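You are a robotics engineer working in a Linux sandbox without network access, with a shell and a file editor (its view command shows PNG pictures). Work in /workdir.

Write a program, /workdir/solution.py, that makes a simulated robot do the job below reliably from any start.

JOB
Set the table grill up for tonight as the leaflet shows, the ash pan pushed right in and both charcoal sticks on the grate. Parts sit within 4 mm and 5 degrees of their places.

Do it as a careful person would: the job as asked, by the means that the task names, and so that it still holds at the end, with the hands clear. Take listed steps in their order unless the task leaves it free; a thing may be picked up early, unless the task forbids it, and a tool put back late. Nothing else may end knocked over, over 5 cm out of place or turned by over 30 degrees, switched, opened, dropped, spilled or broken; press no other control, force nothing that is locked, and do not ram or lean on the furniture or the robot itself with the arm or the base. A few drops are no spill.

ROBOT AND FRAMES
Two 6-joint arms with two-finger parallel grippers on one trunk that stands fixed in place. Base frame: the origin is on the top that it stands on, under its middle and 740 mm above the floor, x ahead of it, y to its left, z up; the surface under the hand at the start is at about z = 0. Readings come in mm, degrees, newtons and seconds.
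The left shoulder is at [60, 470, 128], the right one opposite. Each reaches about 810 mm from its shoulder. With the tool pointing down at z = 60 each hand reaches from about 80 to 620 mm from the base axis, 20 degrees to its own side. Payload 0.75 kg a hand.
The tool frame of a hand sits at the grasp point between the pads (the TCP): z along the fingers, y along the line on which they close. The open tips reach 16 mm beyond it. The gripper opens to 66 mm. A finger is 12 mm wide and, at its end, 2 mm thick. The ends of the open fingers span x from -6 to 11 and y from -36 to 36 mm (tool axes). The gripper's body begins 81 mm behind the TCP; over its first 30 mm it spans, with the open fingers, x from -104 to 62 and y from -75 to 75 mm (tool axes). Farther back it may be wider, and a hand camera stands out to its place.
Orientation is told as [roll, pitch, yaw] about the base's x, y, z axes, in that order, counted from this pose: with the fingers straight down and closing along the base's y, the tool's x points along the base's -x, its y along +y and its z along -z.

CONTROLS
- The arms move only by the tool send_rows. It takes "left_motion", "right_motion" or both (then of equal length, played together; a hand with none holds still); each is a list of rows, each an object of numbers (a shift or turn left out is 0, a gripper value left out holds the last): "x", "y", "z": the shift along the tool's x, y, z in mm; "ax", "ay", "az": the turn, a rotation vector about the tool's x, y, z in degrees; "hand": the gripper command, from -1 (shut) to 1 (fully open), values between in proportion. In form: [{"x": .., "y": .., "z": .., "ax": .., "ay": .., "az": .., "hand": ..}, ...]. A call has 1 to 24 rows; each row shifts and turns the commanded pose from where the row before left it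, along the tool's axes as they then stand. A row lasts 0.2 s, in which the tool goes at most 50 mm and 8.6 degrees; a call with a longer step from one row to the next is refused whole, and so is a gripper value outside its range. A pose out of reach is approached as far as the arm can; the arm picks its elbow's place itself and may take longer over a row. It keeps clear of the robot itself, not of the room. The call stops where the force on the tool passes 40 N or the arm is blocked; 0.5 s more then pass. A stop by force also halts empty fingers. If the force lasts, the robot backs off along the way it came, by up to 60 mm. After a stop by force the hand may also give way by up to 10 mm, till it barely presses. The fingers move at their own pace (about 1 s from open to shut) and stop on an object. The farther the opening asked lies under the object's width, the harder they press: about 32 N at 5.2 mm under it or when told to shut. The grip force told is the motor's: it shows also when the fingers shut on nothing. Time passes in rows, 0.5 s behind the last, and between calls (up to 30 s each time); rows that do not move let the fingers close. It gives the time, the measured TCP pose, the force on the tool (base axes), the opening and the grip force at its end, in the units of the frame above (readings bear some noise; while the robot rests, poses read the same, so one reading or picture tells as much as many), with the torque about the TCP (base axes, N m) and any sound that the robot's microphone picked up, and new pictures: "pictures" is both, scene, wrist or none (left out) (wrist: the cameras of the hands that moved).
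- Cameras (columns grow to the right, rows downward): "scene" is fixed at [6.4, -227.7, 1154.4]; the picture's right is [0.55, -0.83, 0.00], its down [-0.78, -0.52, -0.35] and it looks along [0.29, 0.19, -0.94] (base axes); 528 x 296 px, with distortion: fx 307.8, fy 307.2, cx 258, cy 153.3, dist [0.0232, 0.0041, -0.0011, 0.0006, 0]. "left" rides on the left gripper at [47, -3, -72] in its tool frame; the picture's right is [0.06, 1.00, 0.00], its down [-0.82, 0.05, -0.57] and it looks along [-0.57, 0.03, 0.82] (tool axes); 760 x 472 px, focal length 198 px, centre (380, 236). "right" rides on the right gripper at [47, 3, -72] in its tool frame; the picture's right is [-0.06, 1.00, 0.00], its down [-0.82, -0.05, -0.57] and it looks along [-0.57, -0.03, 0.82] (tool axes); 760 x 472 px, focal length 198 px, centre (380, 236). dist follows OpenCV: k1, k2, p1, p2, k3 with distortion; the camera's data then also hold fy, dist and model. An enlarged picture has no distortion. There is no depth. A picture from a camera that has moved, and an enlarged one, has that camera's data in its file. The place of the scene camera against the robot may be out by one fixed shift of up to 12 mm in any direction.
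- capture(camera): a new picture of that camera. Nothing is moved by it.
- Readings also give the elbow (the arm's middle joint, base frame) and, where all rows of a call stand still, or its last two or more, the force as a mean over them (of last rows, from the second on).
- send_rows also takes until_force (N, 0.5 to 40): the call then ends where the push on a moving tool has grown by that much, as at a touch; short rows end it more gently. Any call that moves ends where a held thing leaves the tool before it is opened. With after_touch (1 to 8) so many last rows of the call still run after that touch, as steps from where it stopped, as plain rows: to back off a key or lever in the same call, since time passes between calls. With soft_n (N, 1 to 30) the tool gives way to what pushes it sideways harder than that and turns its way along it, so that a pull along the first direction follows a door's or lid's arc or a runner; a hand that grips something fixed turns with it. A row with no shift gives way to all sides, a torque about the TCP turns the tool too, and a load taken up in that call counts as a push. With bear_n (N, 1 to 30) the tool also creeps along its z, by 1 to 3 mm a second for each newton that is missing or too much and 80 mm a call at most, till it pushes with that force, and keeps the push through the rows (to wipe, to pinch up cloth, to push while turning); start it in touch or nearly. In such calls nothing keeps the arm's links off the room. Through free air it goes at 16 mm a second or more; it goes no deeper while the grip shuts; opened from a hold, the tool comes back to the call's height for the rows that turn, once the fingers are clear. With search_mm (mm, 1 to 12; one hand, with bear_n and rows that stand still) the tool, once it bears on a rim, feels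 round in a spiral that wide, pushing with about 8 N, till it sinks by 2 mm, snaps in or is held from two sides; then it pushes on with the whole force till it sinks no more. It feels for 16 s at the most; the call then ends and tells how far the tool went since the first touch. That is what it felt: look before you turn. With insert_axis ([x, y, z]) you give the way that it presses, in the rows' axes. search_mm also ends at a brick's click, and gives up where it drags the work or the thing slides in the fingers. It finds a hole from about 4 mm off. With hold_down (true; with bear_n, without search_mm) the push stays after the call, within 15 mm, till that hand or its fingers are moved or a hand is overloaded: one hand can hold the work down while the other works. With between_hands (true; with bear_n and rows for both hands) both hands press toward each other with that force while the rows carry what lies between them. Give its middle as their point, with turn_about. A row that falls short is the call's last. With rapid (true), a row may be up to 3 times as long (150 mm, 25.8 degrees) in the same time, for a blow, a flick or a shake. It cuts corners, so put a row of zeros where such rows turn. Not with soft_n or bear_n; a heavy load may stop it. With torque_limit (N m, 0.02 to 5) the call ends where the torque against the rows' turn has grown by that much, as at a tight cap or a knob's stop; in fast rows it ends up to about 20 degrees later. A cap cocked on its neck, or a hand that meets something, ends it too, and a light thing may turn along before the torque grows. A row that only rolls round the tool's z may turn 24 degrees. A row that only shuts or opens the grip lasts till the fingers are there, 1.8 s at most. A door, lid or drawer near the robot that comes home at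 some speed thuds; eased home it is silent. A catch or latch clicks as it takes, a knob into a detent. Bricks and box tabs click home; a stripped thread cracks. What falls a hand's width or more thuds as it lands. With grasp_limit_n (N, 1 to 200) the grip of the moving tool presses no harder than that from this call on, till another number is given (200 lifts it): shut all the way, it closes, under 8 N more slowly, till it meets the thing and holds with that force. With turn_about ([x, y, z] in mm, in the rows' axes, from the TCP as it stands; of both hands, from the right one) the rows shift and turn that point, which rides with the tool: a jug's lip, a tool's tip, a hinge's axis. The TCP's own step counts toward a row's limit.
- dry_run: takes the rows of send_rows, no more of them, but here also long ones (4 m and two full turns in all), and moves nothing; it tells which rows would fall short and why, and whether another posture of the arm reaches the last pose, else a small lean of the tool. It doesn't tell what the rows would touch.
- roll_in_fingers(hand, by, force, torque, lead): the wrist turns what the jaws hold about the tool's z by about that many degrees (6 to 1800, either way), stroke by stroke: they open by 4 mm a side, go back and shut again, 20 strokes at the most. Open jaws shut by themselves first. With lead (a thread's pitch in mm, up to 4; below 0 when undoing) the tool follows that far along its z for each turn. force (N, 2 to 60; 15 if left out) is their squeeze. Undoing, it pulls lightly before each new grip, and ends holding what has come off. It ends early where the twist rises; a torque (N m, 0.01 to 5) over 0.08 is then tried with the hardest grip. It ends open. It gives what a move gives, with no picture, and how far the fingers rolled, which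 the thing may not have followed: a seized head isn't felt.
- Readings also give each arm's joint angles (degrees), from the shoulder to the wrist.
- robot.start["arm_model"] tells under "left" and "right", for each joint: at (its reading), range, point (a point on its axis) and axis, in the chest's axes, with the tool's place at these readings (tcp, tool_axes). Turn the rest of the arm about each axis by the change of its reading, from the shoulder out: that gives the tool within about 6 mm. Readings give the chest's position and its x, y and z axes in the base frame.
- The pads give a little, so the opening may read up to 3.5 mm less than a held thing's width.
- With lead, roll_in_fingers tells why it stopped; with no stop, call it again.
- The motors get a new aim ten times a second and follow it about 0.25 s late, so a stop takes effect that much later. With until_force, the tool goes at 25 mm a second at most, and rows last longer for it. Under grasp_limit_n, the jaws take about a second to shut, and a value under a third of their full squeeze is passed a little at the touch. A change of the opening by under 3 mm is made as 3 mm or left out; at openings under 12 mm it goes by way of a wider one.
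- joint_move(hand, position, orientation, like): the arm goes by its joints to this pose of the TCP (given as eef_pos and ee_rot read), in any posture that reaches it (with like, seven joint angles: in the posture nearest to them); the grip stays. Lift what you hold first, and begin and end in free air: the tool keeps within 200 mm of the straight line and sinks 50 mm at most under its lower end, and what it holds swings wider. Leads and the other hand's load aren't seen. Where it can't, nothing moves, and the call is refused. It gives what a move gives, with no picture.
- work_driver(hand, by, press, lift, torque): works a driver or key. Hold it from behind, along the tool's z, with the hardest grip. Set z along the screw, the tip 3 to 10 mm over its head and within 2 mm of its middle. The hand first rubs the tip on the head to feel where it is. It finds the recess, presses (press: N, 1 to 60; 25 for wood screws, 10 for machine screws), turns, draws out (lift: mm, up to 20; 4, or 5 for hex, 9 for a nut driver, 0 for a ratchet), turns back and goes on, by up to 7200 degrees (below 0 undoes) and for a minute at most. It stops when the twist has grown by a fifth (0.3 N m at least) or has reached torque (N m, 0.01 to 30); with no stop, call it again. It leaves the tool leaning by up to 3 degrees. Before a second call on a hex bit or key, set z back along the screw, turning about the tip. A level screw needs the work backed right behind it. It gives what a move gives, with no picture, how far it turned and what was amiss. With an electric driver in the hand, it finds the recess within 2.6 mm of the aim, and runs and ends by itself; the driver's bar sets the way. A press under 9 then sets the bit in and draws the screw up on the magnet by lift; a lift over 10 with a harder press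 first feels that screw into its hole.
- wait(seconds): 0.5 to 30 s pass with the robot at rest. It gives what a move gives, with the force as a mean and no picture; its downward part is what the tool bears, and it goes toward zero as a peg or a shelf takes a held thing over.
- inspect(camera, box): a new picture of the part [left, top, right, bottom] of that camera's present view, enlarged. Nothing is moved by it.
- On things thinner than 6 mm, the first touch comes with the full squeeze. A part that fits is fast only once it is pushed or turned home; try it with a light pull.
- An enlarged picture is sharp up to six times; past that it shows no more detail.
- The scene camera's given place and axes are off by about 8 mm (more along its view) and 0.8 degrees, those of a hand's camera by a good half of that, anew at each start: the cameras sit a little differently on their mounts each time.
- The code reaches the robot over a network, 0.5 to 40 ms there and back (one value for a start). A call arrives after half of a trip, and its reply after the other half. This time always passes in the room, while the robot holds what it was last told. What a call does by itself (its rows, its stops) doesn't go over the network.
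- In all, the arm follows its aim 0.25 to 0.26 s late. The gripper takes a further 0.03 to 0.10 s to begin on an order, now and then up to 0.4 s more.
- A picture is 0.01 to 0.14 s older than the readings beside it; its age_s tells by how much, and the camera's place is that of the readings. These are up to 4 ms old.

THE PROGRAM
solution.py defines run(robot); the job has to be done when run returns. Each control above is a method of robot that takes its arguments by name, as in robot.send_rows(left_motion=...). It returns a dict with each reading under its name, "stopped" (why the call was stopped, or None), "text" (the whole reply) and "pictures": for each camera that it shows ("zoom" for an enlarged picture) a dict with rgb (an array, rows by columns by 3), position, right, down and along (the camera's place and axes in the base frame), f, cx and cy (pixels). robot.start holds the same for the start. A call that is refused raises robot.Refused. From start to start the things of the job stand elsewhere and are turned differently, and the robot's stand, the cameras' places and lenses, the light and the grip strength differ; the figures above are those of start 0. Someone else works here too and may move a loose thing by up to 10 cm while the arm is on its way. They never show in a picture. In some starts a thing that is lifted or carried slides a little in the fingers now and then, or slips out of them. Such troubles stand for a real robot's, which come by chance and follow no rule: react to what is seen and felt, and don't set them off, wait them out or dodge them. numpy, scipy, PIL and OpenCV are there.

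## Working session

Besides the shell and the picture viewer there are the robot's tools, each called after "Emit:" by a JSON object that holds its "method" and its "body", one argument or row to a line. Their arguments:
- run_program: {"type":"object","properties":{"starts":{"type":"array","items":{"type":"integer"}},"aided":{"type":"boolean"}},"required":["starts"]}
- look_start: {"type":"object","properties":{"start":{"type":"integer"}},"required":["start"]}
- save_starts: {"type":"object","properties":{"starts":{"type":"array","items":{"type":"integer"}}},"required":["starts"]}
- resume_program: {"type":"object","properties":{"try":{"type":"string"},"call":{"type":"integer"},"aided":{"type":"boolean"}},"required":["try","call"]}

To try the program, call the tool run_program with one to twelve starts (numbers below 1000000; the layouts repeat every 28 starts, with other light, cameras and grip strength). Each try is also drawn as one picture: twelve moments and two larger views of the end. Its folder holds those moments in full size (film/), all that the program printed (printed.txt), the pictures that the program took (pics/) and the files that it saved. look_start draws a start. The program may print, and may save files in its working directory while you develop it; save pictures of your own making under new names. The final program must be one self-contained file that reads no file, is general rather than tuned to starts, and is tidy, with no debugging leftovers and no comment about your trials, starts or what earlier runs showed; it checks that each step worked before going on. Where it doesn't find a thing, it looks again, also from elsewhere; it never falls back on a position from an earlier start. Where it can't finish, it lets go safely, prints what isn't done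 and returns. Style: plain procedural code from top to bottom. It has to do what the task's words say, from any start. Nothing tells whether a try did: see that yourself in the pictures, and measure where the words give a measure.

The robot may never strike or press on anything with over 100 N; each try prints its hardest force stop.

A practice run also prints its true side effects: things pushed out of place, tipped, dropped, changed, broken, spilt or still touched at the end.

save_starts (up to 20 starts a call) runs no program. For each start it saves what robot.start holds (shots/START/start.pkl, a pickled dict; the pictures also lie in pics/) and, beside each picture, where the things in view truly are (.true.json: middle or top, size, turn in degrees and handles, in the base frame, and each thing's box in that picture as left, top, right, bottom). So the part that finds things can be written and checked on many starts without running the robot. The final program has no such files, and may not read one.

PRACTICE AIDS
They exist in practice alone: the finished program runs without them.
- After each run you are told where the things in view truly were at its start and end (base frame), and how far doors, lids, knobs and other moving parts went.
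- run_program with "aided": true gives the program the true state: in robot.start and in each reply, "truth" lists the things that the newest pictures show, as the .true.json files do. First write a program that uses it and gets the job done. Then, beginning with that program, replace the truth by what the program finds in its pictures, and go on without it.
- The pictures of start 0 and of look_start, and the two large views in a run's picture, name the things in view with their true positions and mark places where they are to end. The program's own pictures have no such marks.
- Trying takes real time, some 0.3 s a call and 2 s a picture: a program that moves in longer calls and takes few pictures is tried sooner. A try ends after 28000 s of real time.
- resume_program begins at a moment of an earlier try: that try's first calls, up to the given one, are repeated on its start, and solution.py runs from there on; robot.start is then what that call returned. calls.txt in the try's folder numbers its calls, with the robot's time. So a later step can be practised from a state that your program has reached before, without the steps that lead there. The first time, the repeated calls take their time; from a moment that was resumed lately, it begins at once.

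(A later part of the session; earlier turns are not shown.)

```bash
cd /workdir && cat src/20_arm.py src/30_vision.py
```

```text
# ---------------------------------------------------------------- the arms' geometry

HANDS = ("left", "right")
SIDE = {"left": 1, "right": -1}
OTHER = {"left": "right", "right": "left"}
DOWN = pose(rotation=np.diag([-1.0, 1.0, -1.0]))
LOWEST = np.array([-110, -85, 19, -130, 12, -170])
HIGHEST = np.array([140, 67, 168, 130, 123, 170])
UPPER_ARM, ELBOW_OFFSET, FOREARM, HAND_LENGTH = 300.0, 59.55, 300.0, 199.8


def shoulder(hand):
    return np.array([60.0, 470.0 * SIDE[hand], 128.0])


def joint_frames(hand, q):
    """The frames behind the six joints, and the tool's."""
    s = -SIDE[hand]
    links = [pose(shoulder(hand)) @ turn(2, s * q[0]), turn(1, q[1]), shift(ELBOW_OFFSET, 0, UPPER_ARM) @ turn(1, q[2]),
             shift(z=FOREARM) @ turn(2, s * q[3]), turn(1, q[4]), turn(2, s * q[5]), shift(z=HAND_LENGTH)]
    return list(itertools.accumulate(links, np.matmul))


def tool_at(hand, q):
    return joint_frames(hand, q)[-1]


def jacobian(hand, q):
    """The step of the tool for one degree of each joint."""
    frames, s = joint_frames(hand, q), -SIDE[hand]
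    axes = np.array([F[:3, 1] if k in (1, 2, 4) else s * F[:3, 2] for k, F in enumerate(frames[:6])])
    return np.c_[np.radians(np.cross(axes, [frames[6][:3, 3] - F[:3, 3] for F in frames[:6]])), axes].T


def posture(hand, T):
    """The joint angles that put the tool at T, or None if it is out of comfortable reach."""
    s = -SIDE[hand]
    wrist = T[:3, 3] - HAND_LENGTH * T[:3, 2] - shoulder(hand)
    upper, offset = np.hypot(UPPER_ARM, ELBOW_OFFSET), np.arctan2(ELBOW_OFFSET, UPPER_ARM)
    cosine = (wrist @ wrist - upper ** 2 - FOREARM ** 2) / (2 * upper * FOREARM)
    if abs(cosine) > 1:
        return None
    bend = np.arccos(cosine)
    waist = np.degrees(np.arctan2(wrist[1], wrist[0]))
    lift = np.degrees(np.arctan2(np.hypot(wrist[0], wrist[1]), wrist[2]) - offset
                      - np.arctan2(FOREARM * np.sin(bend), upper + FOREARM * cosine))
    elbow = np.degrees(bend + offset)
    M = (turn(2, waist) @ turn(1, lift + elbow))[:3, :3].T @ T[:3, :3]
    q = np.r_[s * waist, lift, elbow, np.degrees([s * np.arctan2(M[1, 2], M[0, 2]), np.arccos(np.clip(M[2, 2], -1, 1)),
                                                  s * np.arctan2(M[2, 1], -M[2, 0])])]
    return q if (q >= LOWEST).all() and (q <= HIGHEST).all() else None


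def camera_mount(hand):
    """The nominal pose of a hand's camera in its tool frame."""
    s = SIDE[hand]
    right, down = unit(np.array([0.0597 * s, 0.9982, 0])), np.array([-0.817, 0.0487 * s, -0.5745])
    along = unit(np.cross(right, down))
    return pose((47.5, -2.85 * s, -71.6), np.c_[right, np.cross(along, right), along])


# ---------------------------------------------------------------- fitting models to pictures

def new_view(picture, camera, screens=()):
    """A picture with its camera's pose and the (planes, pose) pairs that hide things from it."""
    return {"image": cv2.GaussianBlur(picture["rgb"].astype(np.float32), (0, 0), 0.8), "f": picture["f"],
            "centre": np.array([picture["cx"], picture["cy"]]) - 0.5, "camera": camera, "screens": list(screens)}


def project(view, points):
    """Pixels of points that are given in the camera's frame."""
    return points[..., :2] / np.maximum(points[..., 2:], 1.0) * view["f"] + view["centre"]


def sample(image, pixels):
    pixels = pixels.astype(np.float32)
    return cv2.remap(image, pixels[..., 0], pixels[..., 1], cv2.INTER_LINEAR, borderMode=cv2.BORDER_REPLICATE)


def in_frame(view, points, border=3):
    size = np.array(view["image"].shape[1::-1])
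    pixels = project(view, points)
    return (points[..., 2] > 10) & (pixels > border).all(-1) & (pixels < size - 1 - border).all(-1)


def in_sight(view, thing, T, points, candidates):
    """Which of the candidate points of a thing at T are in the picture, with nothing before them."""
    seen = candidates & in_frame(view, apply(inv(view["camera"]) @ T, points))
    for planes, place in [(thing["sight"], T)] + view["screens"]:
        if seen.any():
            seen[seen] = ~hidden(planes, apply(inv(place) @ T, points[seen]), apply(inv(place), view["camera"][:3, 3]))
    return seen


def facing_edges(view, thing, T):
    edges = thing["edges"]
    to_eye = apply(inv(T), view["camera"][:3, 3]) - edges[:, :3]
    first, second = (to_eye * edges[:, 6:9]).sum(1) > 0, (to_eye * edges[:, 9:12]).sum(1) > 0
    return np.where(edges[:, 12] > 0, first != second, first | second)


def visible_edges(view, thing, T):
    return thing["edges"][in_sight(view, thing, T, thing["edges"][:, :3], facing_edges(view, thing, T))]


def edge_lines(view, T, edges):
    """Pixel and normal of each edge sample, and how a step of T moves it along that normal."""
    camera = view["camera"]
    points = apply(inv(camera) @ T, edges[:, :3])
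    pixels = project(view, points)
    tangent = unit(project(view, apply(inv(camera) @ T, edges[:, :3] + 0.1 * edges[:, 3:6])) - pixels)
    normal = np.c_[-tangent[:, 1], tangent[:, 0]]
    slope = np.c_[normal, -(normal * points[:, :2]).sum(1) / points[:, 2]] * view["f"] / points[:, 2:] @ camera[:3, :3].T
    return pixels, normal, np.c_[slope, np.radians(np.cross(edges[:, :3] @ T[:3, :3].T, slope))]


def nearest_edges(view, pixels, normal, reach):
    """Offset along each normal to the likeliest line in the picture, and that line's weight."""
    steps = np.arange(-np.ceil(reach) - 1, np.ceil(reach) + 1.1, 0.5)
    across = pixels[:, None] + steps[:, None] * normal[:, None]
    along = np.c_[-normal[:, 1], normal[:, 0]][:, None]
    profile = sum(sample(view["image"], across + k * along) for k in (-1.5, 0, 1.5)) / 3
    change = np.linalg.norm(profile[:, 2:] - profile[:, :-2], axis=2)
    before, here, after, steps = change[:, :-2], change[:, 1:-1], change[:, 2:], steps[2:-2]
    merit = ((here >= before) & (here > after) & (here > 3.5)) * np.sqrt(np.minimum(here, 40)) * np.exp(-0.5 * (steps / (0.6 * reach)) ** 2)
    best = np.arange(len(pixels)), merit.argmax(1)
    a, b, c = before[best], here[best], after[best]
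    offset = steps[best[1]] + 0.5 * np.clip(0.5 * (a - c) / np.minimum(a - 2 * b + c, -1e-6), -0.5, 0.5)
    return offset, np.where(merit[best] > 0, np.minimum(b / 14, 1), 0)


def refine(thing, views, T, prior, covariance, reaches=(5, 4, 3, 2, 2)):
    """Pulls the model's edges onto the pictures' lines. Gives the pose, its covariance, the share
    of the visible edge samples that found a line, and their number."""
    stiffness = np.linalg.inv(covariance)
    for n, reach in enumerate(reaches):
        if n % 2 == 0:
            shown = [(view, edges) for view in views for edges in [visible_edges(view, thing, T)] if len(edges)]
        if not shown:
            return {"pose": T, "covariance": covariance, "match": 0.0, "count": 0}
        found = []
        for view, edges in shown:
            pixels, normal, slope = edge_lines(view, T, edges)
            found.append(np.c_[slope, np.transpose(nearest_edges(view, pixels, normal, reach))])
        found = np.vstack(found)
        slope, offset, weight = found[:, :6], found[:, 6], found[:, 7]
        step = np.zeros(6)
        for k in range(6):
            robust = 0.5 * weight / (1 + ((offset - slope @ step) / max(0.7, 0.6 * reach * 0.7 ** k)) ** 2) ** 2
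            information = slope.T @ (slope * robust[:, None]) + stiffness
            step = np.linalg.solve(information, slope.T @ (robust * offset) + stiffness @ step_between(T, prior))
        T = nudge(T, step)
    match = np.mean(np.minimum(2 * weight, 1) * np.exp(-0.5 * (offset - slope @ step) ** 2))
    return {"pose": T, "covariance": np.linalg.inv(information), "match": match, "count": len(offset)}


def line_distances(view):
    """For eight directions, each pixel's distance from the nearest line that runs that way."""
    if "distances" not in view:
        dx, dy = cv2.Sobel(view["image"], -1, 1, 0) / 8, cv2.Sobel(view["image"], -1, 0, 1) / 8
        xx, xy, yy = (cv2.GaussianBlur((a * b).sum(2), (0, 0), 0.7) for a, b in ((dx, dx), (dx, dy), (dy, dy)))
        angle, strength = 0.5 * np.arctan2(2 * xy, xx - yy), np.sqrt(np.hypot(2 * xy, xx - yy))
        lines = cv2.Canny((40 * strength * np.cos(angle)).astype(np.int16), (40 * strength * np.sin(angle)).astype(np.int16),
                          40 * 4, 40 * 7, L2gradient=True) > 0
        view["distances"] = np.array([cv2.distanceTransform(
            (~(lines & (np.cos(2 * angle - k * np.pi / 4) > 0.75))).astype(np.uint8), cv2.DIST_L2, 3) for k in range(8)])
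    return view["distances"]


def overlap(view, rotations, positions, edges, blur):
    """For many poses at once, how well each edge sample lies on a line of its own direction."""
    to_camera = inv(view["camera"])
    rotations = (to_camera[:3, :3] @ rotations).transpose(0, 2, 1).astype(np.float32)
    points = edges[:, :3].astype(np.float32) @ rotations + apply(to_camera, positions)[:, None].astype(np.float32)
    ways = edges[:, 3:6].astype(np.float32) @ rotations
    tangent = ways[..., :2] * points[..., 2:] - points[..., :2] * ways[..., 2:]
    way = np.round(np.arctan2(tangent[..., 0], -tangent[..., 1]) * 8 / np.pi).astype(int) % 8
    inside = in_frame(view, points)
    pixels = np.round(project(view, points) * inside[..., None]).astype(int)
    return np.where(inside, np.exp(-0.5 * (line_distances(view)[way, pixels[..., 1], pixels[..., 0]] / blur) ** 2), 0.3)


def locate(thing, views, prior, covariance):
    """Finds a thing whose pose is only roughly known: tries many poses, then refines the best ones."""
    fits = [refine(thing, views, prior, prior, covariance)]
    shown = [(view, edges[RNG.permutation(len(edges))[:160 // len(views)]])
             for view in views for edges in [visible_edges(view, thing, prior)] if len(edges) > 5]
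    if not shown:
        return fits[0]
    root = np.linalg.cholesky(covariance)
    draws, scatter = RNG.normal(size=(1500, 6)) * 1.3, 0.4
    for blur in (7, 5, 3.5, 2.5):
        steps = draws @ root.T
        rotations = Rotation.from_rotvec(steps[:, 3:], degrees=True).as_matrix() @ prior[:3, :3]
        merit = np.hstack([overlap(view, rotations, prior[:3, 3] + steps[:, :3], edges, blur) for view, edges in shown]).mean(1)
        best = draws[np.argsort(0.002 * (draws ** 2).sum(1) - merit)[:50]]
        draws = np.vstack([best, np.repeat(best, 16, 0) + scatter * RNG.normal(size=(800, 6))])
        scatter *= 0.6
    tried = []
    for draw in best:
        if len(tried) < 3 and all(np.linalg.norm(draw - other) > 0.8 for other in tried):
            tried.append(draw)
            fits.append(refine(thing, views, nudge(prior, root @ draw), prior, covariance))
    return max(fits, key=lambda fit: fit["match"] * min(1, fit["count"] / 30)
               - 0.002 * np.sum(np.linalg.solve(root, step_between(prior, fit["pose"])) ** 2))


def fingertip_model(width):
    """The outlines of the open fingers' ends, as their own camera sees them."""
    lines = (((8.13, 2.41, 15.43), (17.43, 22.89, -31.23), 0.04, 0.7, 24), ((6.76, -0.13, 16.08), (-2.95, -0.24, 15.64), 0.2, 0.8, 10),
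             ((-1.93, -0.1, 14.93), (-25.69, 6.58, -49.48), 0.04, 0.9, 28))
    rows = []
    for side in (-1, 1):
        for a, b, first, last, count in lines:
            a, b = ((np.array(p) + (0, width / 2, 0)) * (1, side, 1) for p in (a, b))
            rows += [np.r_[a + t * (b - a), unit(b - a), 0, 0, -1, 0, 0, -1, 0, DARK] for t in np.linspace(first, last, count)]
    return {"edges": np.array(rows), "sight": stack([box((0, 1), (0, 1), (900, 901))])}


def fit_mount(hand, views):
    """Where a hand's camera truly sits in the tool frame, from where its pictures show the open fingers' tips."""
    nominal = camera_mount(hand)
    fit = locate(fingertip_model(views[0]["width"]), [dict(view, camera=nominal, screens=[]) for view in views],
                 np.eye(4), spread(np.eye(4), 4.5, 0.3, nominal))
    return inv(fit["pose"]) @ nominal


def finger_screens(tool, width):
    return [(FINGERS[side]["sight"], tool @ shift(y=side * width / 2)) for side in (-1, 1)]
```

```bash
cd /workdir && cat src/35_search.py src/40_room.py
```

```text
# ---------------------------------------------------------------- searching the table for a thing

CELL = 2.0
LEVELS = {"body": RIM, "pan": 18, "grate": 10, "stick": 18, "rail": 10, "guard": 30, "rack": 16, "leaflet": 20}
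TURNS = {"body": 180, "grate": 180, "stick": 180, "rail": 180}


def grid_over(area, level, cell):
    xs, ys = np.arange(area[0], area[1], cell) + cell / 2, np.arange(area[2], area[3], cell) + cell / 2
    return np.stack(np.broadcast_arrays(xs[None], ys[:, None], level), -1).astype(np.float32)


def unscreened(view, points):
    seen = in_frame(view, apply(inv(view["camera"]), points))
    for planes, place in view["screens"]:
        if seen.any():
            seen[seen] = ~hidden(planes, apply(inv(place), points[seen]), apply(inv(place), view["camera"][:3, 3]))
    return seen


def tints(view):
    """The picture's colours as logs over the colour of the table's wood."""
    if "tints" not in view:
        logs = np.log(view["image"] + 4)
        table = grid_over((0, 650, -650, 550), 0, 12).reshape(-1, 3)
        shown = sample(logs, project(view, apply(inv(view["camera"]), table[unscreened(view, table)]))[None])[0]
        shown = shown[(shown[:, 0] - shown[:, 1] < 0.45) & (shown[:, 0] - shown[:, 2] > 0.3)]
        view["tints"] = logs - (np.median(shown, 0) if len(shown) > 20 else np.log([168, 139, 94])).astype(np.float32)
    return view["tints"]


def traits(plan):
    """Of tints seen from above: how dark, pale grey and red each place is, and which way a line runs there."""
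    def above(value, limit, width):
        return np.clip(0.5 + (value - limit) / width, 0, 1)
    red, green, blue = cv2.split(plan)
    grey, bright = above(blue - red, 0.27, 0.25), above((red + green + blue) / 3, -0.42, 0.35)
    dx, dy = cv2.Sobel(plan, -1, 1, 0) / 8, cv2.Sobel(plan, -1, 0, 1) / 8
    xx, xy, yy = (cv2.transform(a * b, np.ones((1, 3))) for a, b in ((dx, dx), (dx, dy), (dy, dy)))
    found = [grey * (1 - bright), grey * bright, above(red - green, 0.22, 0.25), (xx - yy) / (xx + yy + 0.01), 2 * xy / (xx + yy + 0.01)]
    return np.dstack([cv2.GaussianBlur(cv2.resize(trait, None, fx=0.5, fy=0.5, interpolation=cv2.INTER_AREA), (0, 0), 1.0) for trait in found])


def table_map(views, area, level):
    """The traits of the table at a level, merged over the views, and how well each place is seen."""
    points, coarse = grid_over(area, level, CELL), grid_over(area, level, 6 * CELL)
    total, weights = 0, 0
    for view in views:
        merged = traits(sample(tints(view), project(view, apply(inv(view["camera"]), points))))
        ray = view["camera"][:3, 3] - coarse
        weight = ray[..., 2] ** 2 / (ray ** 2).sum(-1) ** 2 * 4e5 * unscreened(view, coarse.reshape(-1, 3)).reshape(coarse.shape[:2])
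        weight = cv2.resize(cv2.erode(weight, np.ones((3, 3))), merged.shape[1::-1]).astype(np.float32)
        total, weights = total + merged * weight[..., None], weights + weight
    return total / (weights[..., None] + 0.03), weights


def top_view(thing, rest, level):
    """The tints of a resting thing as seen from above, and its outline."""
    reach = 4 * CELL * np.ceil((np.linalg.norm(apply(rest, thing["points"])[:, :2], axis=1).max() + 20) / (4 * CELL)) + CELL
    ground = grid_over((-reach, reach, -reach, reach), 0, CELL / 2)
    points = apply(inv(rest), ground.reshape(-1, 3))
    tops = np.zeros((len(thing["sight"]), len(points)), np.float32)
    for top, planes in zip(tops, thing["sight"]):
        rate = (planes[:, :3] @ rest[2, :3])[:, None]
        cut = -heights(planes[None], points)[:, 0] / np.where(np.abs(rate) < 1e-6, 1e-6, rate)
        upper, lower = np.where(rate > -1e-6, cut, 1e3).min(0), np.where(rate <= -1e-6, cut, -1e3).max(0)
        top[:] = upper * (upper > lower) * (upper < level + 45)
    covered = tops.max(0) > 0
    shade = 0.006 * np.clip(level - tops.max(0), 0, 60)
    plan = ((TINTS[thing["stuffs"][tops.argmax(0)]] - shade[:, None]) * covered[:, None]).reshape(ground.shape)
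    outline = cv2.dilate(covered.reshape(ground.shape[:2]).astype(np.float32), cv2.getStructuringElement(cv2.MORPH_ELLIPSE, (25, 25)))
    return cv2.resize(np.dstack([plan, outline]).astype(np.float32), None, fx=0.5, fy=0.5, interpolation=cv2.INTER_AREA)


def proposals(kind, table, area, rest, level, count):
    """The poses at which a thing's top view agrees best with a table map, with their agreement."""
    plan = top_view(MODELS[kind], rest, level)
    worth = np.array([1, 1, 1.5, 1, 1] if kind != "body" else [0.3, 0.3, 0.3, 1, 1], np.float32)
    table = table * worth
    layers, energy, scores = cv2.split(table), (table ** 2).sum(2), []
    yaws = np.arange(0, TURNS.get(kind, 360), 10 if kind == "stick" else 4)
    for yaw in yaws:
        turned = cv2.warpAffine(plan, cv2.getRotationMatrix2D(((len(plan) - 1) / 2,) * 2, -float(yaw), 1), plan.shape[:2])
        wanted = traits(np.ascontiguousarray(turned[..., :3])) * worth
        window = cv2.resize(turned[..., 3], wanted.shape[:2], interpolation=cv2.INTER_AREA)
        agreement = sum(cv2.filter2D(layer, -1, wish, borderType=cv2.BORDER_CONSTANT)
                        for layer, wish in zip(layers, cv2.split(wanted)) if np.abs(wish).max() > 0.05)
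        own = (wanted ** 2).sum()
        scores.append(agreement / np.sqrt(own * (cv2.filter2D(energy, -1, window, borderType=cv2.BORDER_CONSTANT) + 0.15 * own)))
    scores, places, found = np.array(scores), grid_over(area, 0, 2 * CELL), []
    for _ in range(count):
        k, row, column = np.unravel_index(scores.argmax(), scores.shape)
        found.append((scores[k, row, column], on_table(*places[row, column, :2], yaws[k]) @ rest))
        alike = np.abs(wrap((yaws - yaws[k]) * 360 / TURNS.get(kind, 360))) < 60
        near = np.linalg.norm(places - places[row, column], axis=2) < 22
        scores[alike[:, None, None] & near] = -1
    return found


# ---------------------------------------------------------------- what is where, and what is in the way

ROBOT = {}   # "link": the robot's controls
ARMS = {}    # hand -> its posture, calibration, last command and load
WHERE = {}   # name of a thing -> its pose


def kind_of(name):
    return name.split()[0]


def model_of(name):
    return MODELS[kind_of(name)]


def tool_of(hand):
    return tool_at(hand, ARMS[hand]["q"])


def camera_of(hand):
    return tool_of(hand) @ ARMS[hand]["mount"]


def gap(first, A, second, B, enough=60):
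    """How far two shells at A and B are apart at least; beyond `enough` it is only estimated."""
    relative = inv(A) @ B
    rough = np.linalg.norm(apply(relative, second["middle"]) - first["middle"]) - first["radius"] - second["radius"]
    if rough > enough:
        return rough
    return min(heights(first["planes"], apply(relative, second["points"])).max(0).min(),
               heights(second["planes"], apply(inv(relative), first["points"])).max(0).min())


def hand_shells(T, width):
    return [(PALM, T)] + [(FINGERS[side], T @ shift(y=side * width / 2)) for side in (-1, 1)]


def link_shells(hand, q):
    frames = joint_frames(hand, q)
    return [(UPPER_LINK, frames[1]), (FORE_LINK, frames[2])]


def arm_shells(hand):
    arm = ARMS[hand]
    return link_shells(hand, arm["q"]) + hand_shells(tool_of(hand), arm["width"])


def fixtures():
    return [(STAND, np.eye(4))] + [(ARM_BASE, pose(shoulder(hand) * (1, 1, 0))) for hand in HANDS]


def obstacles(layout, without=()):
    return fixtures() + [(model_of(name), T) for name, T in layout.items() if name not in without]


def clearance(shells, others, enough=60):
    return min([enough] + [gap(first, A, second, B, enough) for first, A in shells for second, B in others])


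def wall_gap(shells):
    """How far shells keep from where walls may stand: behind the leaflet and at the table's ends."""
    points = np.vstack([apply(T, first["points"]) for first, T in shells])
    back = WHERE["leaflet"][0, 3] + 95 if "leaflet" in WHERE else 660
    return min(back - points[:, 0].max(), 790 - np.abs(points[:, 1]).max())


def height_of(shells):
    return min(apply(T, first["points"])[:, 2].min() for first, T in shells)


def room_for(hand, q, width, others, load=None, enough=60):
    """The least gap between the arm in posture q, with its load (model, grasp), and everything else."""
    T, links = tool_at(hand, q), link_shells(hand, q)
    moving = hand_shells(T, width) + ([(load[0], T @ inv(load[1]))] if load else [])
    return min(clearance(moving, others + links[:1], enough), clearance(links[1:], others, enough),
               wall_gap(moving + links) + 10, height_of(moving))


def joint_path(start, end, pace=1.0):
    """Postures from start to end, one for each row, easing in and out."""
    count = int(np.ceil(np.abs((end - start) / (3.2, 3.2, 4.5, 6, 6, 7)).max() / pace)) + 1
    times = np.cumsum([0.4] + [1] * (count - 1) + [0.6, 0.25])
    return list(start + np.outer(times / times[-1], end - start))


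def line_path(hand, start, end, step=12.0):
    """Postures along the straight line between two tool poses, or None if it leaves the reach."""
    whole = step_between(start, end)
    count = int(np.ceil(max(np.linalg.norm(whole[:3]) / step, np.linalg.norm(whole[3:]) / 4, 1)))
    path = [posture(hand, nudge(start, whole * (k + 1) / count)) for k in range(count)]
    return None if any(q is None for q in path) or np.abs(np.diff(path + path[-1:], axis=0)).max() > 40 else path


def route(hand, goal, width, margin=22):
    """Corner postures of a free way from where the arm is to the posture `goal`."""
    arm = ARMS[hand]
    load = (model_of(arm["holds"]), arm["grasp"]) if arm["holds"] else None
    others = obstacles(WHERE, [arm["holds"]]) + arm_shells(OTHER[hand])
    ends = [(tool_at(hand, q), room_for(hand, q, width, others, load, margin)) for q in (arm["q"], goal)]

    def free(a, b):
        path = joint_path(a, b, 0.7)
        for k in RNG.permutation(len(path)):
            T = tool_at(hand, path[k])
            needed = min([margin] + [room - 1.5 + 0.2 * apart(T, end)[0] for end, room in ends])
            if room_for(hand, path[k], width, others, load, margin) < needed:
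                return False
        return True

    def raised(q, by, inward):
        T = tool_at(hand, q)
        return posture(hand, shift(*(unit(shoulder(hand) - T[:3, 3])[:2] * inward), by) @ T)

    start = arm["q"]
    if free(start, goal):
        return [goal]
    lifts = [(by, inward) for by in (30, 70, 120, 180, 250) for inward in (0, 40, 100)]
    sides = [[q] + [up for lift in lifts for up in [raised(q, *lift)] if up is not None and free(q, up)] for q in (start, goal)]
    pairs = sorted(itertools.product(*sides), key=lambda pair: tool_at(hand, pair[0])[2, 3] + tool_at(hand, pair[1])[2, 3])
    for a, b in pairs[1:]:
        if free(a, b):
            return [q for q in (a, b) if q is not start and q is not goal] + [goal]
    for _ in range(60):
        a, b = (side[RNG.integers(len(side))] for side in sides)
        between = np.clip((a + b) / 2 + RNG.normal(size=6) * (15, 12, 12, 10, 15, 40) - (0, 20, 0, 0, 0, 0), LOWEST, HIGHEST)
        if free(a, between) and free(between, b):
            return [a, between, b, goal]
    raise Trouble(f"no free way for the {hand} arm")
```

```bash
cd /workdir && cat src/50_motion.py src/60_look.py; cat dev/dv.py dev/exp4.py dev/sv1.py dev/sv3.py
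```

```text
# ---------------------------------------------------------------- moving

def read_tool(reply, hand):
    return pose(reply[hand + "_eef_pos"], Rotation.from_euler("xyz", reply[hand + "_ee_rot"], degrees=True).as_matrix()) @ DOWN


def note(reply):
    """Takes over a reply's readings; the pose and the joint angles make up for each other's rounding."""
    for hand, arm in ARMS.items():
        joints = np.delete(reply[hand + "_joint angles"], 2)
        J = jacobian(hand, joints)
        arm["read"] = joints + np.linalg.solve(J.T @ J + np.eye(6), J.T @ step_between(tool_at(hand, joints), read_tool(reply, hand)))
        arm["q"] = arm["read"] + arm["offsets"]
        arm["width"], arm["force"] = reply[hand + "_gripper_width"], np.array(reply[hand + "_ft_force"])
        if arm["holds"]:
            WHERE[arm["holds"]] = tool_of(hand) @ inv(arm["grasp"])
    return reply


def wake(robot):
    ROBOT["link"] = robot
    WHERE.clear()
    for hand in HANDS:
        ARMS[hand] = {"offsets": np.zeros(6), "mount": camera_mount(hand), "holds": None, "grasp": None,
                      "learnt": np.zeros((3, 6)), "command": None}
    note(robot.start)


def take_command(hand):
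    """Makes the commanded pose known, by commanding the posture that the arm is in."""
    arm = ARMS[hand]
    q = arm["read"] + lead(hand, arm["read"], np.zeros(6, int))
    arm["command"] = tool_at(hand, q)
    angles = Rotation.from_matrix((arm["command"] @ DOWN)[:3, :3]).as_euler("xyz", degrees=True)
    note(ROBOT["link"].joint_move(hand=hand, position=arm["command"][:3, 3].tolist(), orientation=angles.tolist(),
                                  like=np.insert(q, 2, 0).tolist()))


def lead(hand, q, way):
    """How far the command must lead each joint, against its load and, in the way it goes, its friction."""
    out = np.linalg.norm((joint_frames(hand, q)[3][:3, 3] - shoulder(hand))[:2])
    load = np.array([0, -0.0024 * out, -0.4, 0, -0.05, 0])
    friction = np.array([0.15, 0.1 + 0.0015 * out, 0.35, 0.18, 0.2, 0.22])
    return load + way * friction + ARMS[hand]["learnt"][way, range(6)]


def send(hand, aims, width=None, **options):
    """Commands the tool through the poses `aims`, a row each unless a step is too long for one."""
    arm, rows = ARMS[hand], []
    for aim in aims:
        whole, start = step_between(arm["command"], aim), arm["command"]
        count = int(max(np.linalg.norm(whole[:3]) / 48, np.linalg.norm(whole[3:]) / 8.3)) + 1
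        for k in range(count):
            following = nudge(start, whole * (k + 1) / count)
            rows.append(dict(zip(("x", "y", "z", "ax", "ay", "az"), step_between(np.eye(4), inv(arm["command"]) @ following).tolist())))
            arm["command"] = following
    if width is not None:
        rows[0]["hand"] = float(np.clip(width / 33 - 1, -1, 1))
    for first in range(0, len(rows), 24):
        reply = note(ROBOT["link"].send_rows(**{hand + "_motion": rows[first:first + 24]}, **options))
        if reply["stopped"]:
            arm["command"] = read_tool(reply, hand)
            raise Trouble(f"the {hand} arm was {reply['stopped']}")
    return reply


def drive(hand, path, width=None, free=True):
    """Goes through the postures of a path. In free air, what the joints fall short by is learnt."""
    arm = ARMS[hand]
    wanted = [arm["read"]] + [q - arm["offsets"] for q in path]
    aims = []
    for k, q in enumerate(wanted[1:], 1):
        change = q - wanted[max(k - 3, 0)]
        way = (np.sign(change) * (np.abs(change) > (0.03, 0.08, 0.08, 0.06, 0.06, 0.08))).astype(int)
        aims.append(tool_at(hand, q + lead(hand, q, way)))
    send(hand, aims, width)
    if free:
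        learnt = arm["learnt"]
        learnt[way, range(6)] += 0.5 * np.clip(wanted[-1] - arm["read"], -0.4, 0.4) * (way != 0)
        learnt[0] = (learnt[1] + learnt[-1]) / 2
        np.clip(learnt, -0.8, 0.8, out=learnt)


def travel(hand, goal, width=None):
    """Takes the arm to a posture by a free way."""
    arm = ARMS[hand]
    corners = [arm["q"]] + route(hand, goal, max(arm["width"], width or 0))
    drive(hand, [q for a, b in zip(corners, corners[1:]) for q in joint_path(a, b)], width)


def glide(hand, T, step=12.0, width=None, free=True):
    """Takes the tool to T in a straight line, `step` mm a row."""
    path = line_path(hand, tool_of(hand), T, step)
    if path is None:
        raise Trouble(f"out of the {hand} arm's reach")
    drive(hand, path, width, free)


def settle(hand, T, sideways=1.0, upright=1.5, yaw=0.6, tries=6):
    """Corrects the tool's pose in free air till it is within the given limits of T."""
    for _ in range(tries):
        miss = step_between(tool_of(hand), T)
        if np.linalg.norm(miss[:2]) < sideways and abs(miss[2]) < upright and abs(miss[5]) < yaw and np.linalg.norm(miss[3:5]) < 0.7:
            return True
        glide(hand, T)
    return False


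def set_jaws(hand, width, **options):
    send(hand, [ARMS[hand]["command"]], width, **options)


# ---------------------------------------------------------------- looking

def aim_view(view):
    """Sets a view's camera pose and screens from the readings at which it was taken."""
    hand = view["hand"]
    q = {h: view["read"][h] + ARMS[h]["offsets"] for h in HANDS}
    tool, other = tool_at(hand, q[hand]), OTHER[hand]
    shells = fixtures() + link_shells(hand, q[hand])[:1] + link_shells(other, q[other]) + hand_shells(tool_at(other, q[other]), 66)
    view["camera"] = tool @ ARMS[hand]["mount"]
    view["screens"] = finger_screens(tool, view["width"]) + [(s["planes"], T) for s, T in shells]
    return view


def look(hand):
    """A picture from a hand's camera."""
    picture = send(hand, [ARMS[hand]["command"]], pictures="wrist")["pictures"][hand]
    view = new_view(picture, None)
    view.update(hand=hand, read={h: ARMS[h]["read"] for h in HANDS}, width=ARMS[hand]["width"])
    return aim_view(view)


def viewpoint(hand, target, distance, lowest=0, unlike=()):
    """A free posture from which the camera looks down at a point; with `unlike`, one far from those postures."""
    arm, options = ARMS[hand], []
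    for _ in range(1200):
        way, slant, roll, farther = RNG.uniform((-180, 0, -180, 0), (180, 65, 180, 1))
        sight = arm["mount"][:3, 3] + distance * (1 + 1.2 * farther ** 3) * unit(np.array([-0.22, 0, 1]))
        T = pose(target) @ turn(2, way) @ turn(1, slant) @ turn(2, roll) @ DOWN @ pose(-sight)
        q = posture(hand, T)
        if q is not None and T[2, 3] > lowest and 25 < q[2] < 160 and q[4] < 118:
            novelty = min([np.linalg.norm((q - other) * (1, 1, 1, 1.5, 1, 0.4)) for other in unlike], default=0)
            options.append((slant + 150 * farther ** 3 + 0.06 * np.abs(q - arm["q"]).sum() - novelty, q))
    others = obstacles(WHERE, [arm["holds"]]) + arm_shells(OTHER[hand])
    load = (model_of(arm["holds"]), arm["grasp"]) if arm["holds"] else None
    for _, q in sorted(options, key=lambda option: option[0]):
        if room_for(hand, q, 66, others, load, 30) > 28:
            return q
    raise Trouble(f"no place for the {hand} camera to look from")


def park(hand):
    travel(hand, posture(hand, shift(250, 500 * SIDE[hand], 330) @ DOWN), 66)


def calibrate(sightings):
    """Finds each joint's fixed error, and each camera's small one, from (view, name, fit) of things on the table."""
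    names = sorted({name for _, name, _ in sightings})
    mounts = {hand: ARMS[hand]["fitted mount"] for hand in HANDS}
    expected = np.array([1.5, 0.8, 0.8, 3, 2, 3, 0.8, 0.8, 1.5, 0.3, 0.3, 0.3])
    floor = np.diag([0.6, 0.6, 0.6, 0.15, 0.15, 0.15]) ** 2
    seen = [(view, names.index(name), inv(view["camera"]) @ fit["pose"], np.linalg.inv(np.linalg.cholesky(4 * fit["covariance"] + floor)))
            for view, name, fit in sightings]

    def unpack(x):
        errors = dict(zip(HANDS, x[:24].reshape(2, 12) * expected))
        return ({hand: (errors[hand][:6], mounts[hand] @ nudge(np.eye(4), errors[hand][6:])) for hand in HANDS},
                [flat(nudge(WHERE[name], (dx, dy, 0, 0, 0, dyaw))) for name, (dx, dy, dyaw) in zip(names, x[24:].reshape(-1, 3))])

    def misses(x, scale):
        arms, places = unpack(x)
        cameras = {id(view): tool_at(hand, view["read"][hand] + arms[hand][0]) @ arms[hand][1]
                   for view in {id(s[0]): s[0] for s in seen}.values() for hand in [view["hand"]]}
        found = np.array([weight @ step_between(cameras[id(view)] @ relative, places[k]) for view, k, relative, weight in seen])
        size = (found ** 2).sum(1, keepdims=True) / scale ** 2 + 1e-9
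        return np.r_[(found * np.sqrt(np.log1p(size) / size)).ravel(), x[:24]]

    x = np.zeros(24 + 3 * len(names))
    for scale in (15, 3):
        x = least_squares(misses, x, args=(scale,), max_nfev=12, ftol=1e-3).x
    arms, places = unpack(x)
    for hand in HANDS:
        ARMS[hand]["offsets"], ARMS[hand]["mount"] = arms[hand]
        ARMS[hand]["q"] = ARMS[hand]["read"] + ARMS[hand]["offsets"]
    WHERE.update(zip(names, places))


from sol import *
import pickle,json,time,sys
np.set_printoptions(precision=2,suppress=True,linewidth=170)
def unpack(p):
    if p is None: return None
    p=dict(p); p['rgb']=cv2.imdecode(p['rgb'],1); return p
def read_pose(r,h): return pose(r[h+'_eef_pos'],Rotation.from_euler('xyz',r[h+'_ee_rot'],degrees=True).as_matrix())@DOWN
def draw(view,items,sc=1,im=None):
    if im is None: im=cv2.resize(np.clip(view['image'],0,255).astype('u1')[:,:,::-1],None,fx=sc,fy=sc,interpolation=cv2.INTER_CUBIC)
    for it in items:
        th,T=it[:2]; col=it[2] if len(it)>2 else (0,255,0)
        e=visible_edges(view,th,T)
        for u in (project(view,apply(inv(view['camera'])@T,e[:,:3]))+.5)*sc: cv2.rectangle(im,(int(u[0]),int(u[1])),(int(u[0])+(sc>1),int(u[1])+1),col,-1)
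    return im
def tile(ims,cols,out='/tmp/m.png',sc=1):
    ims=[cv2.resize(i,None,fx=sc,fy=sc,interpolation=cv2.INTER_AREA) for i in ims] if sc!=1 else ims
    h=max(i.shape[0] for i in ims);w=max(i.shape[1] for i in ims); M=np.zeros(((len(ims)+cols-1)//cols*h,cols*w,3),np.uint8)
    for k,i in enumerate(ims): M[k//cols*h:][:i.shape[0],k%cols*w:][:,:i.shape[1]]=i
    cv2.imwrite(out,M)
KIND={'table grill body':'body','ash pan':'pan','fire grate':'grate','charcoal stick':'stick','steel rail':'rail','wind guard':'guard','grill rack':'rack','leaflet':'leaflet'}
def true_pose(t):
    T=on_table(*t['centre'][:2],t['yaw'])
    return T@shift(y=34) if t['name']=='grill rack' else T
def load_survey(run):
    truth,V=pickle.load(open(f'/workdir/runs/{run}/survey.pkl','rb'))
    WHERE.clear()
    for h in HANDS: ARMS[h]=dict(offsets=np.zeros(6),mount=camera_mount(h),holds=None,read=V[0]['read'][h],width=66)
    views=[]
    for v in V:
        w=new_view(unpack(v['picture']),None); w.update(hand=v['hand'],read=v['read'],width=v['width'],tag=v.get('tag')); views.append(w)
    for h in HANDS: ARMS[h]['mount']=ARMS[h]['fitted mount']=fit_mount(h,[v for v in views if v['hand']==h][:4])
    for v in views: aim_view(v)
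    T={}
    for t in truth:
        k=KIND[t['name']]; P=true_pose(t)
        if any(kind_of(n)==k and apart(P,Q)[0]<8 for n,Q in T.items()): continue
        T[k if k not in('stick','rail') else k+' %d'%(1+sum(kind_of(n)==k for n in T))]=P
    return T,views
def calibrated(run):
    T,views=load_survey(run); _,W,A=pickle.load(open('/workdir/dev/sv1.pkl','rb'))[run]
    WHERE.update(W); ARMS.update(A)
    for v in views: aim_view(v)
    return T,views
import pickle
def run(robot):
    wake(robot)
    truth={t['name']+str(t['centre']):t for t in robot.start['truth']}
    B=[t for t in robot.start['truth'] if 'body' in t['name']]
    V=[]
    cap=robot.capture
    def shot(h,tag):
        r=send(h,[ARMS[h]['command']],pictures='wrist'); p=dict(r['pictures'][h]); p['rgb']=cv2.imencode('.png',p['rgb'])[1]
        for t in r['truth']: truth[t['name']+str(t['centre'])]=t
        V.append(dict(tag=tag,picture=p,hand=h,read={k:ARMS[k]['read'] for k in HANDS},width=ARMS[h]['width']))
    for h in HANDS: take_command(h)
    for h in HANDS: park(h)
    for h in HANDS:
        s=SIDE[h]; seen=[]
        for target in ((380,480*s,0),(600,250*s,0),(100,230*s,0),(380,20*s,60)):
            seen.append(viewpoint(h,target,460,310)); travel(h,seen[-1]); shot(h,'wide')
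        b=[t for t in truth.values() if 'body' in t['name']][0]['centre']; seen=seen[-1:]
        for k in range(3):
            seen.append(viewpoint(h,b,350,300,seen)); travel(h,seen[-1]); shot(h,'body')
        park(h)
    pickle.dump((list(truth.values()),V),open('survey.pkl','wb'))
from dv import *
import glob,os
out={}
for run in [p.split('/')[-2] for p in sorted(glob.glob('../runs/*/survey.pkl'))]:
    T,views=load_survey(run); WHERE['body']=T['body']; t0=time.time()
    for sh,tu in ((6,2.5),(2,.6)):
        S=[]
        for v in views:
            f=locate(MODELS['body'],[v],WHERE['body'],spread(WHERE['body'],sh,tu,v['camera']))
            if f['match']>.6 and f['count']>120: S.append((v,'body',f))
        calibrate(S)
        for v in views: aim_view(v)
        print(run,len(S),np.array([f['match'] for _,_,f in S]),step_between(T['body'],WHERE['body']),'%.1f'%(time.time()-t0))
    for h in HANDS: print('   ',ARMS[h]['offsets'],step_between(camera_mount(h),ARMS[h]['mount']))
    for n,P in T.items():
        if n in('leaflet',): continue
        vs=[dict(v,screens=v['screens']+([(MODELS['body']['planes'],WHERE['body'])] if n!='body' else [])) for v in views]
        f=refine(model_of(n),vs,P,P,spread(P,(4,4,.1),(.05,.05,2)))
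        print('     %s %.2f'%(n,f['match']),step_between(P,f['pose'])[[0,1,5]].round(1),end='')
    print()
    out[run]=(T,dict(WHERE),{h:dict(ARMS[h]) for h in HANDS})
pickle.dump(out,open('sv1.pkl','wb'))
from dv import *
R=pickle.load(open('sv1.pkl','rb')); AREA=(-150,786,-720,768); ims=[]
def miss(kind,P,Q):
    d=step_between(P,Q); m=TURNS.get(kind,360); return np.hypot(*d[:2]),abs(wrap(d[5]*360/m))*m/360
for run in R:
    T,views=calibrated(run); t0=time.time()
    for v in views: v['screens']=v['screens']+[(MODELS['body']['planes'],WHERE['body'])]
    maps={}
    for kind in ('leaflet','pan','grate','stick','rail','guard','rack'):
        L=LEVELS[kind]
        if L not in maps: maps[L]=table_map(views,AREA,L)[0]
        P=proposals(kind,maps[L],AREA,np.eye(4),L,6)
        print(run[-2:],'%-7s'%kind,' '.join('%.2f%s'%(s,'*(%d,%d)'%m if m[0]<14 and m[1]<12 else '') for s,Q in P for m in [min(miss(kind,T[n],Q) for n in T if kind_of(n)==kind)]),'%.1fs'%(time.time()-t0))
        if kind=='leaflet':
            for v in views: v['screens']=v['screens']+[(MODELS['leaflet']['planes'],T['leaflet'])]
    m=maps[18]; ims.append(np.clip(np.dstack([m[...,0]+m[...,1],m[...,1]+np.hypot(m[...,3],m[...,4])*.5,m[...,2]+m[...,1]])*255,0,255).astype('u1').transpose(1,0,2)[::-1,::-1].copy())
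tile(ims,4)
```

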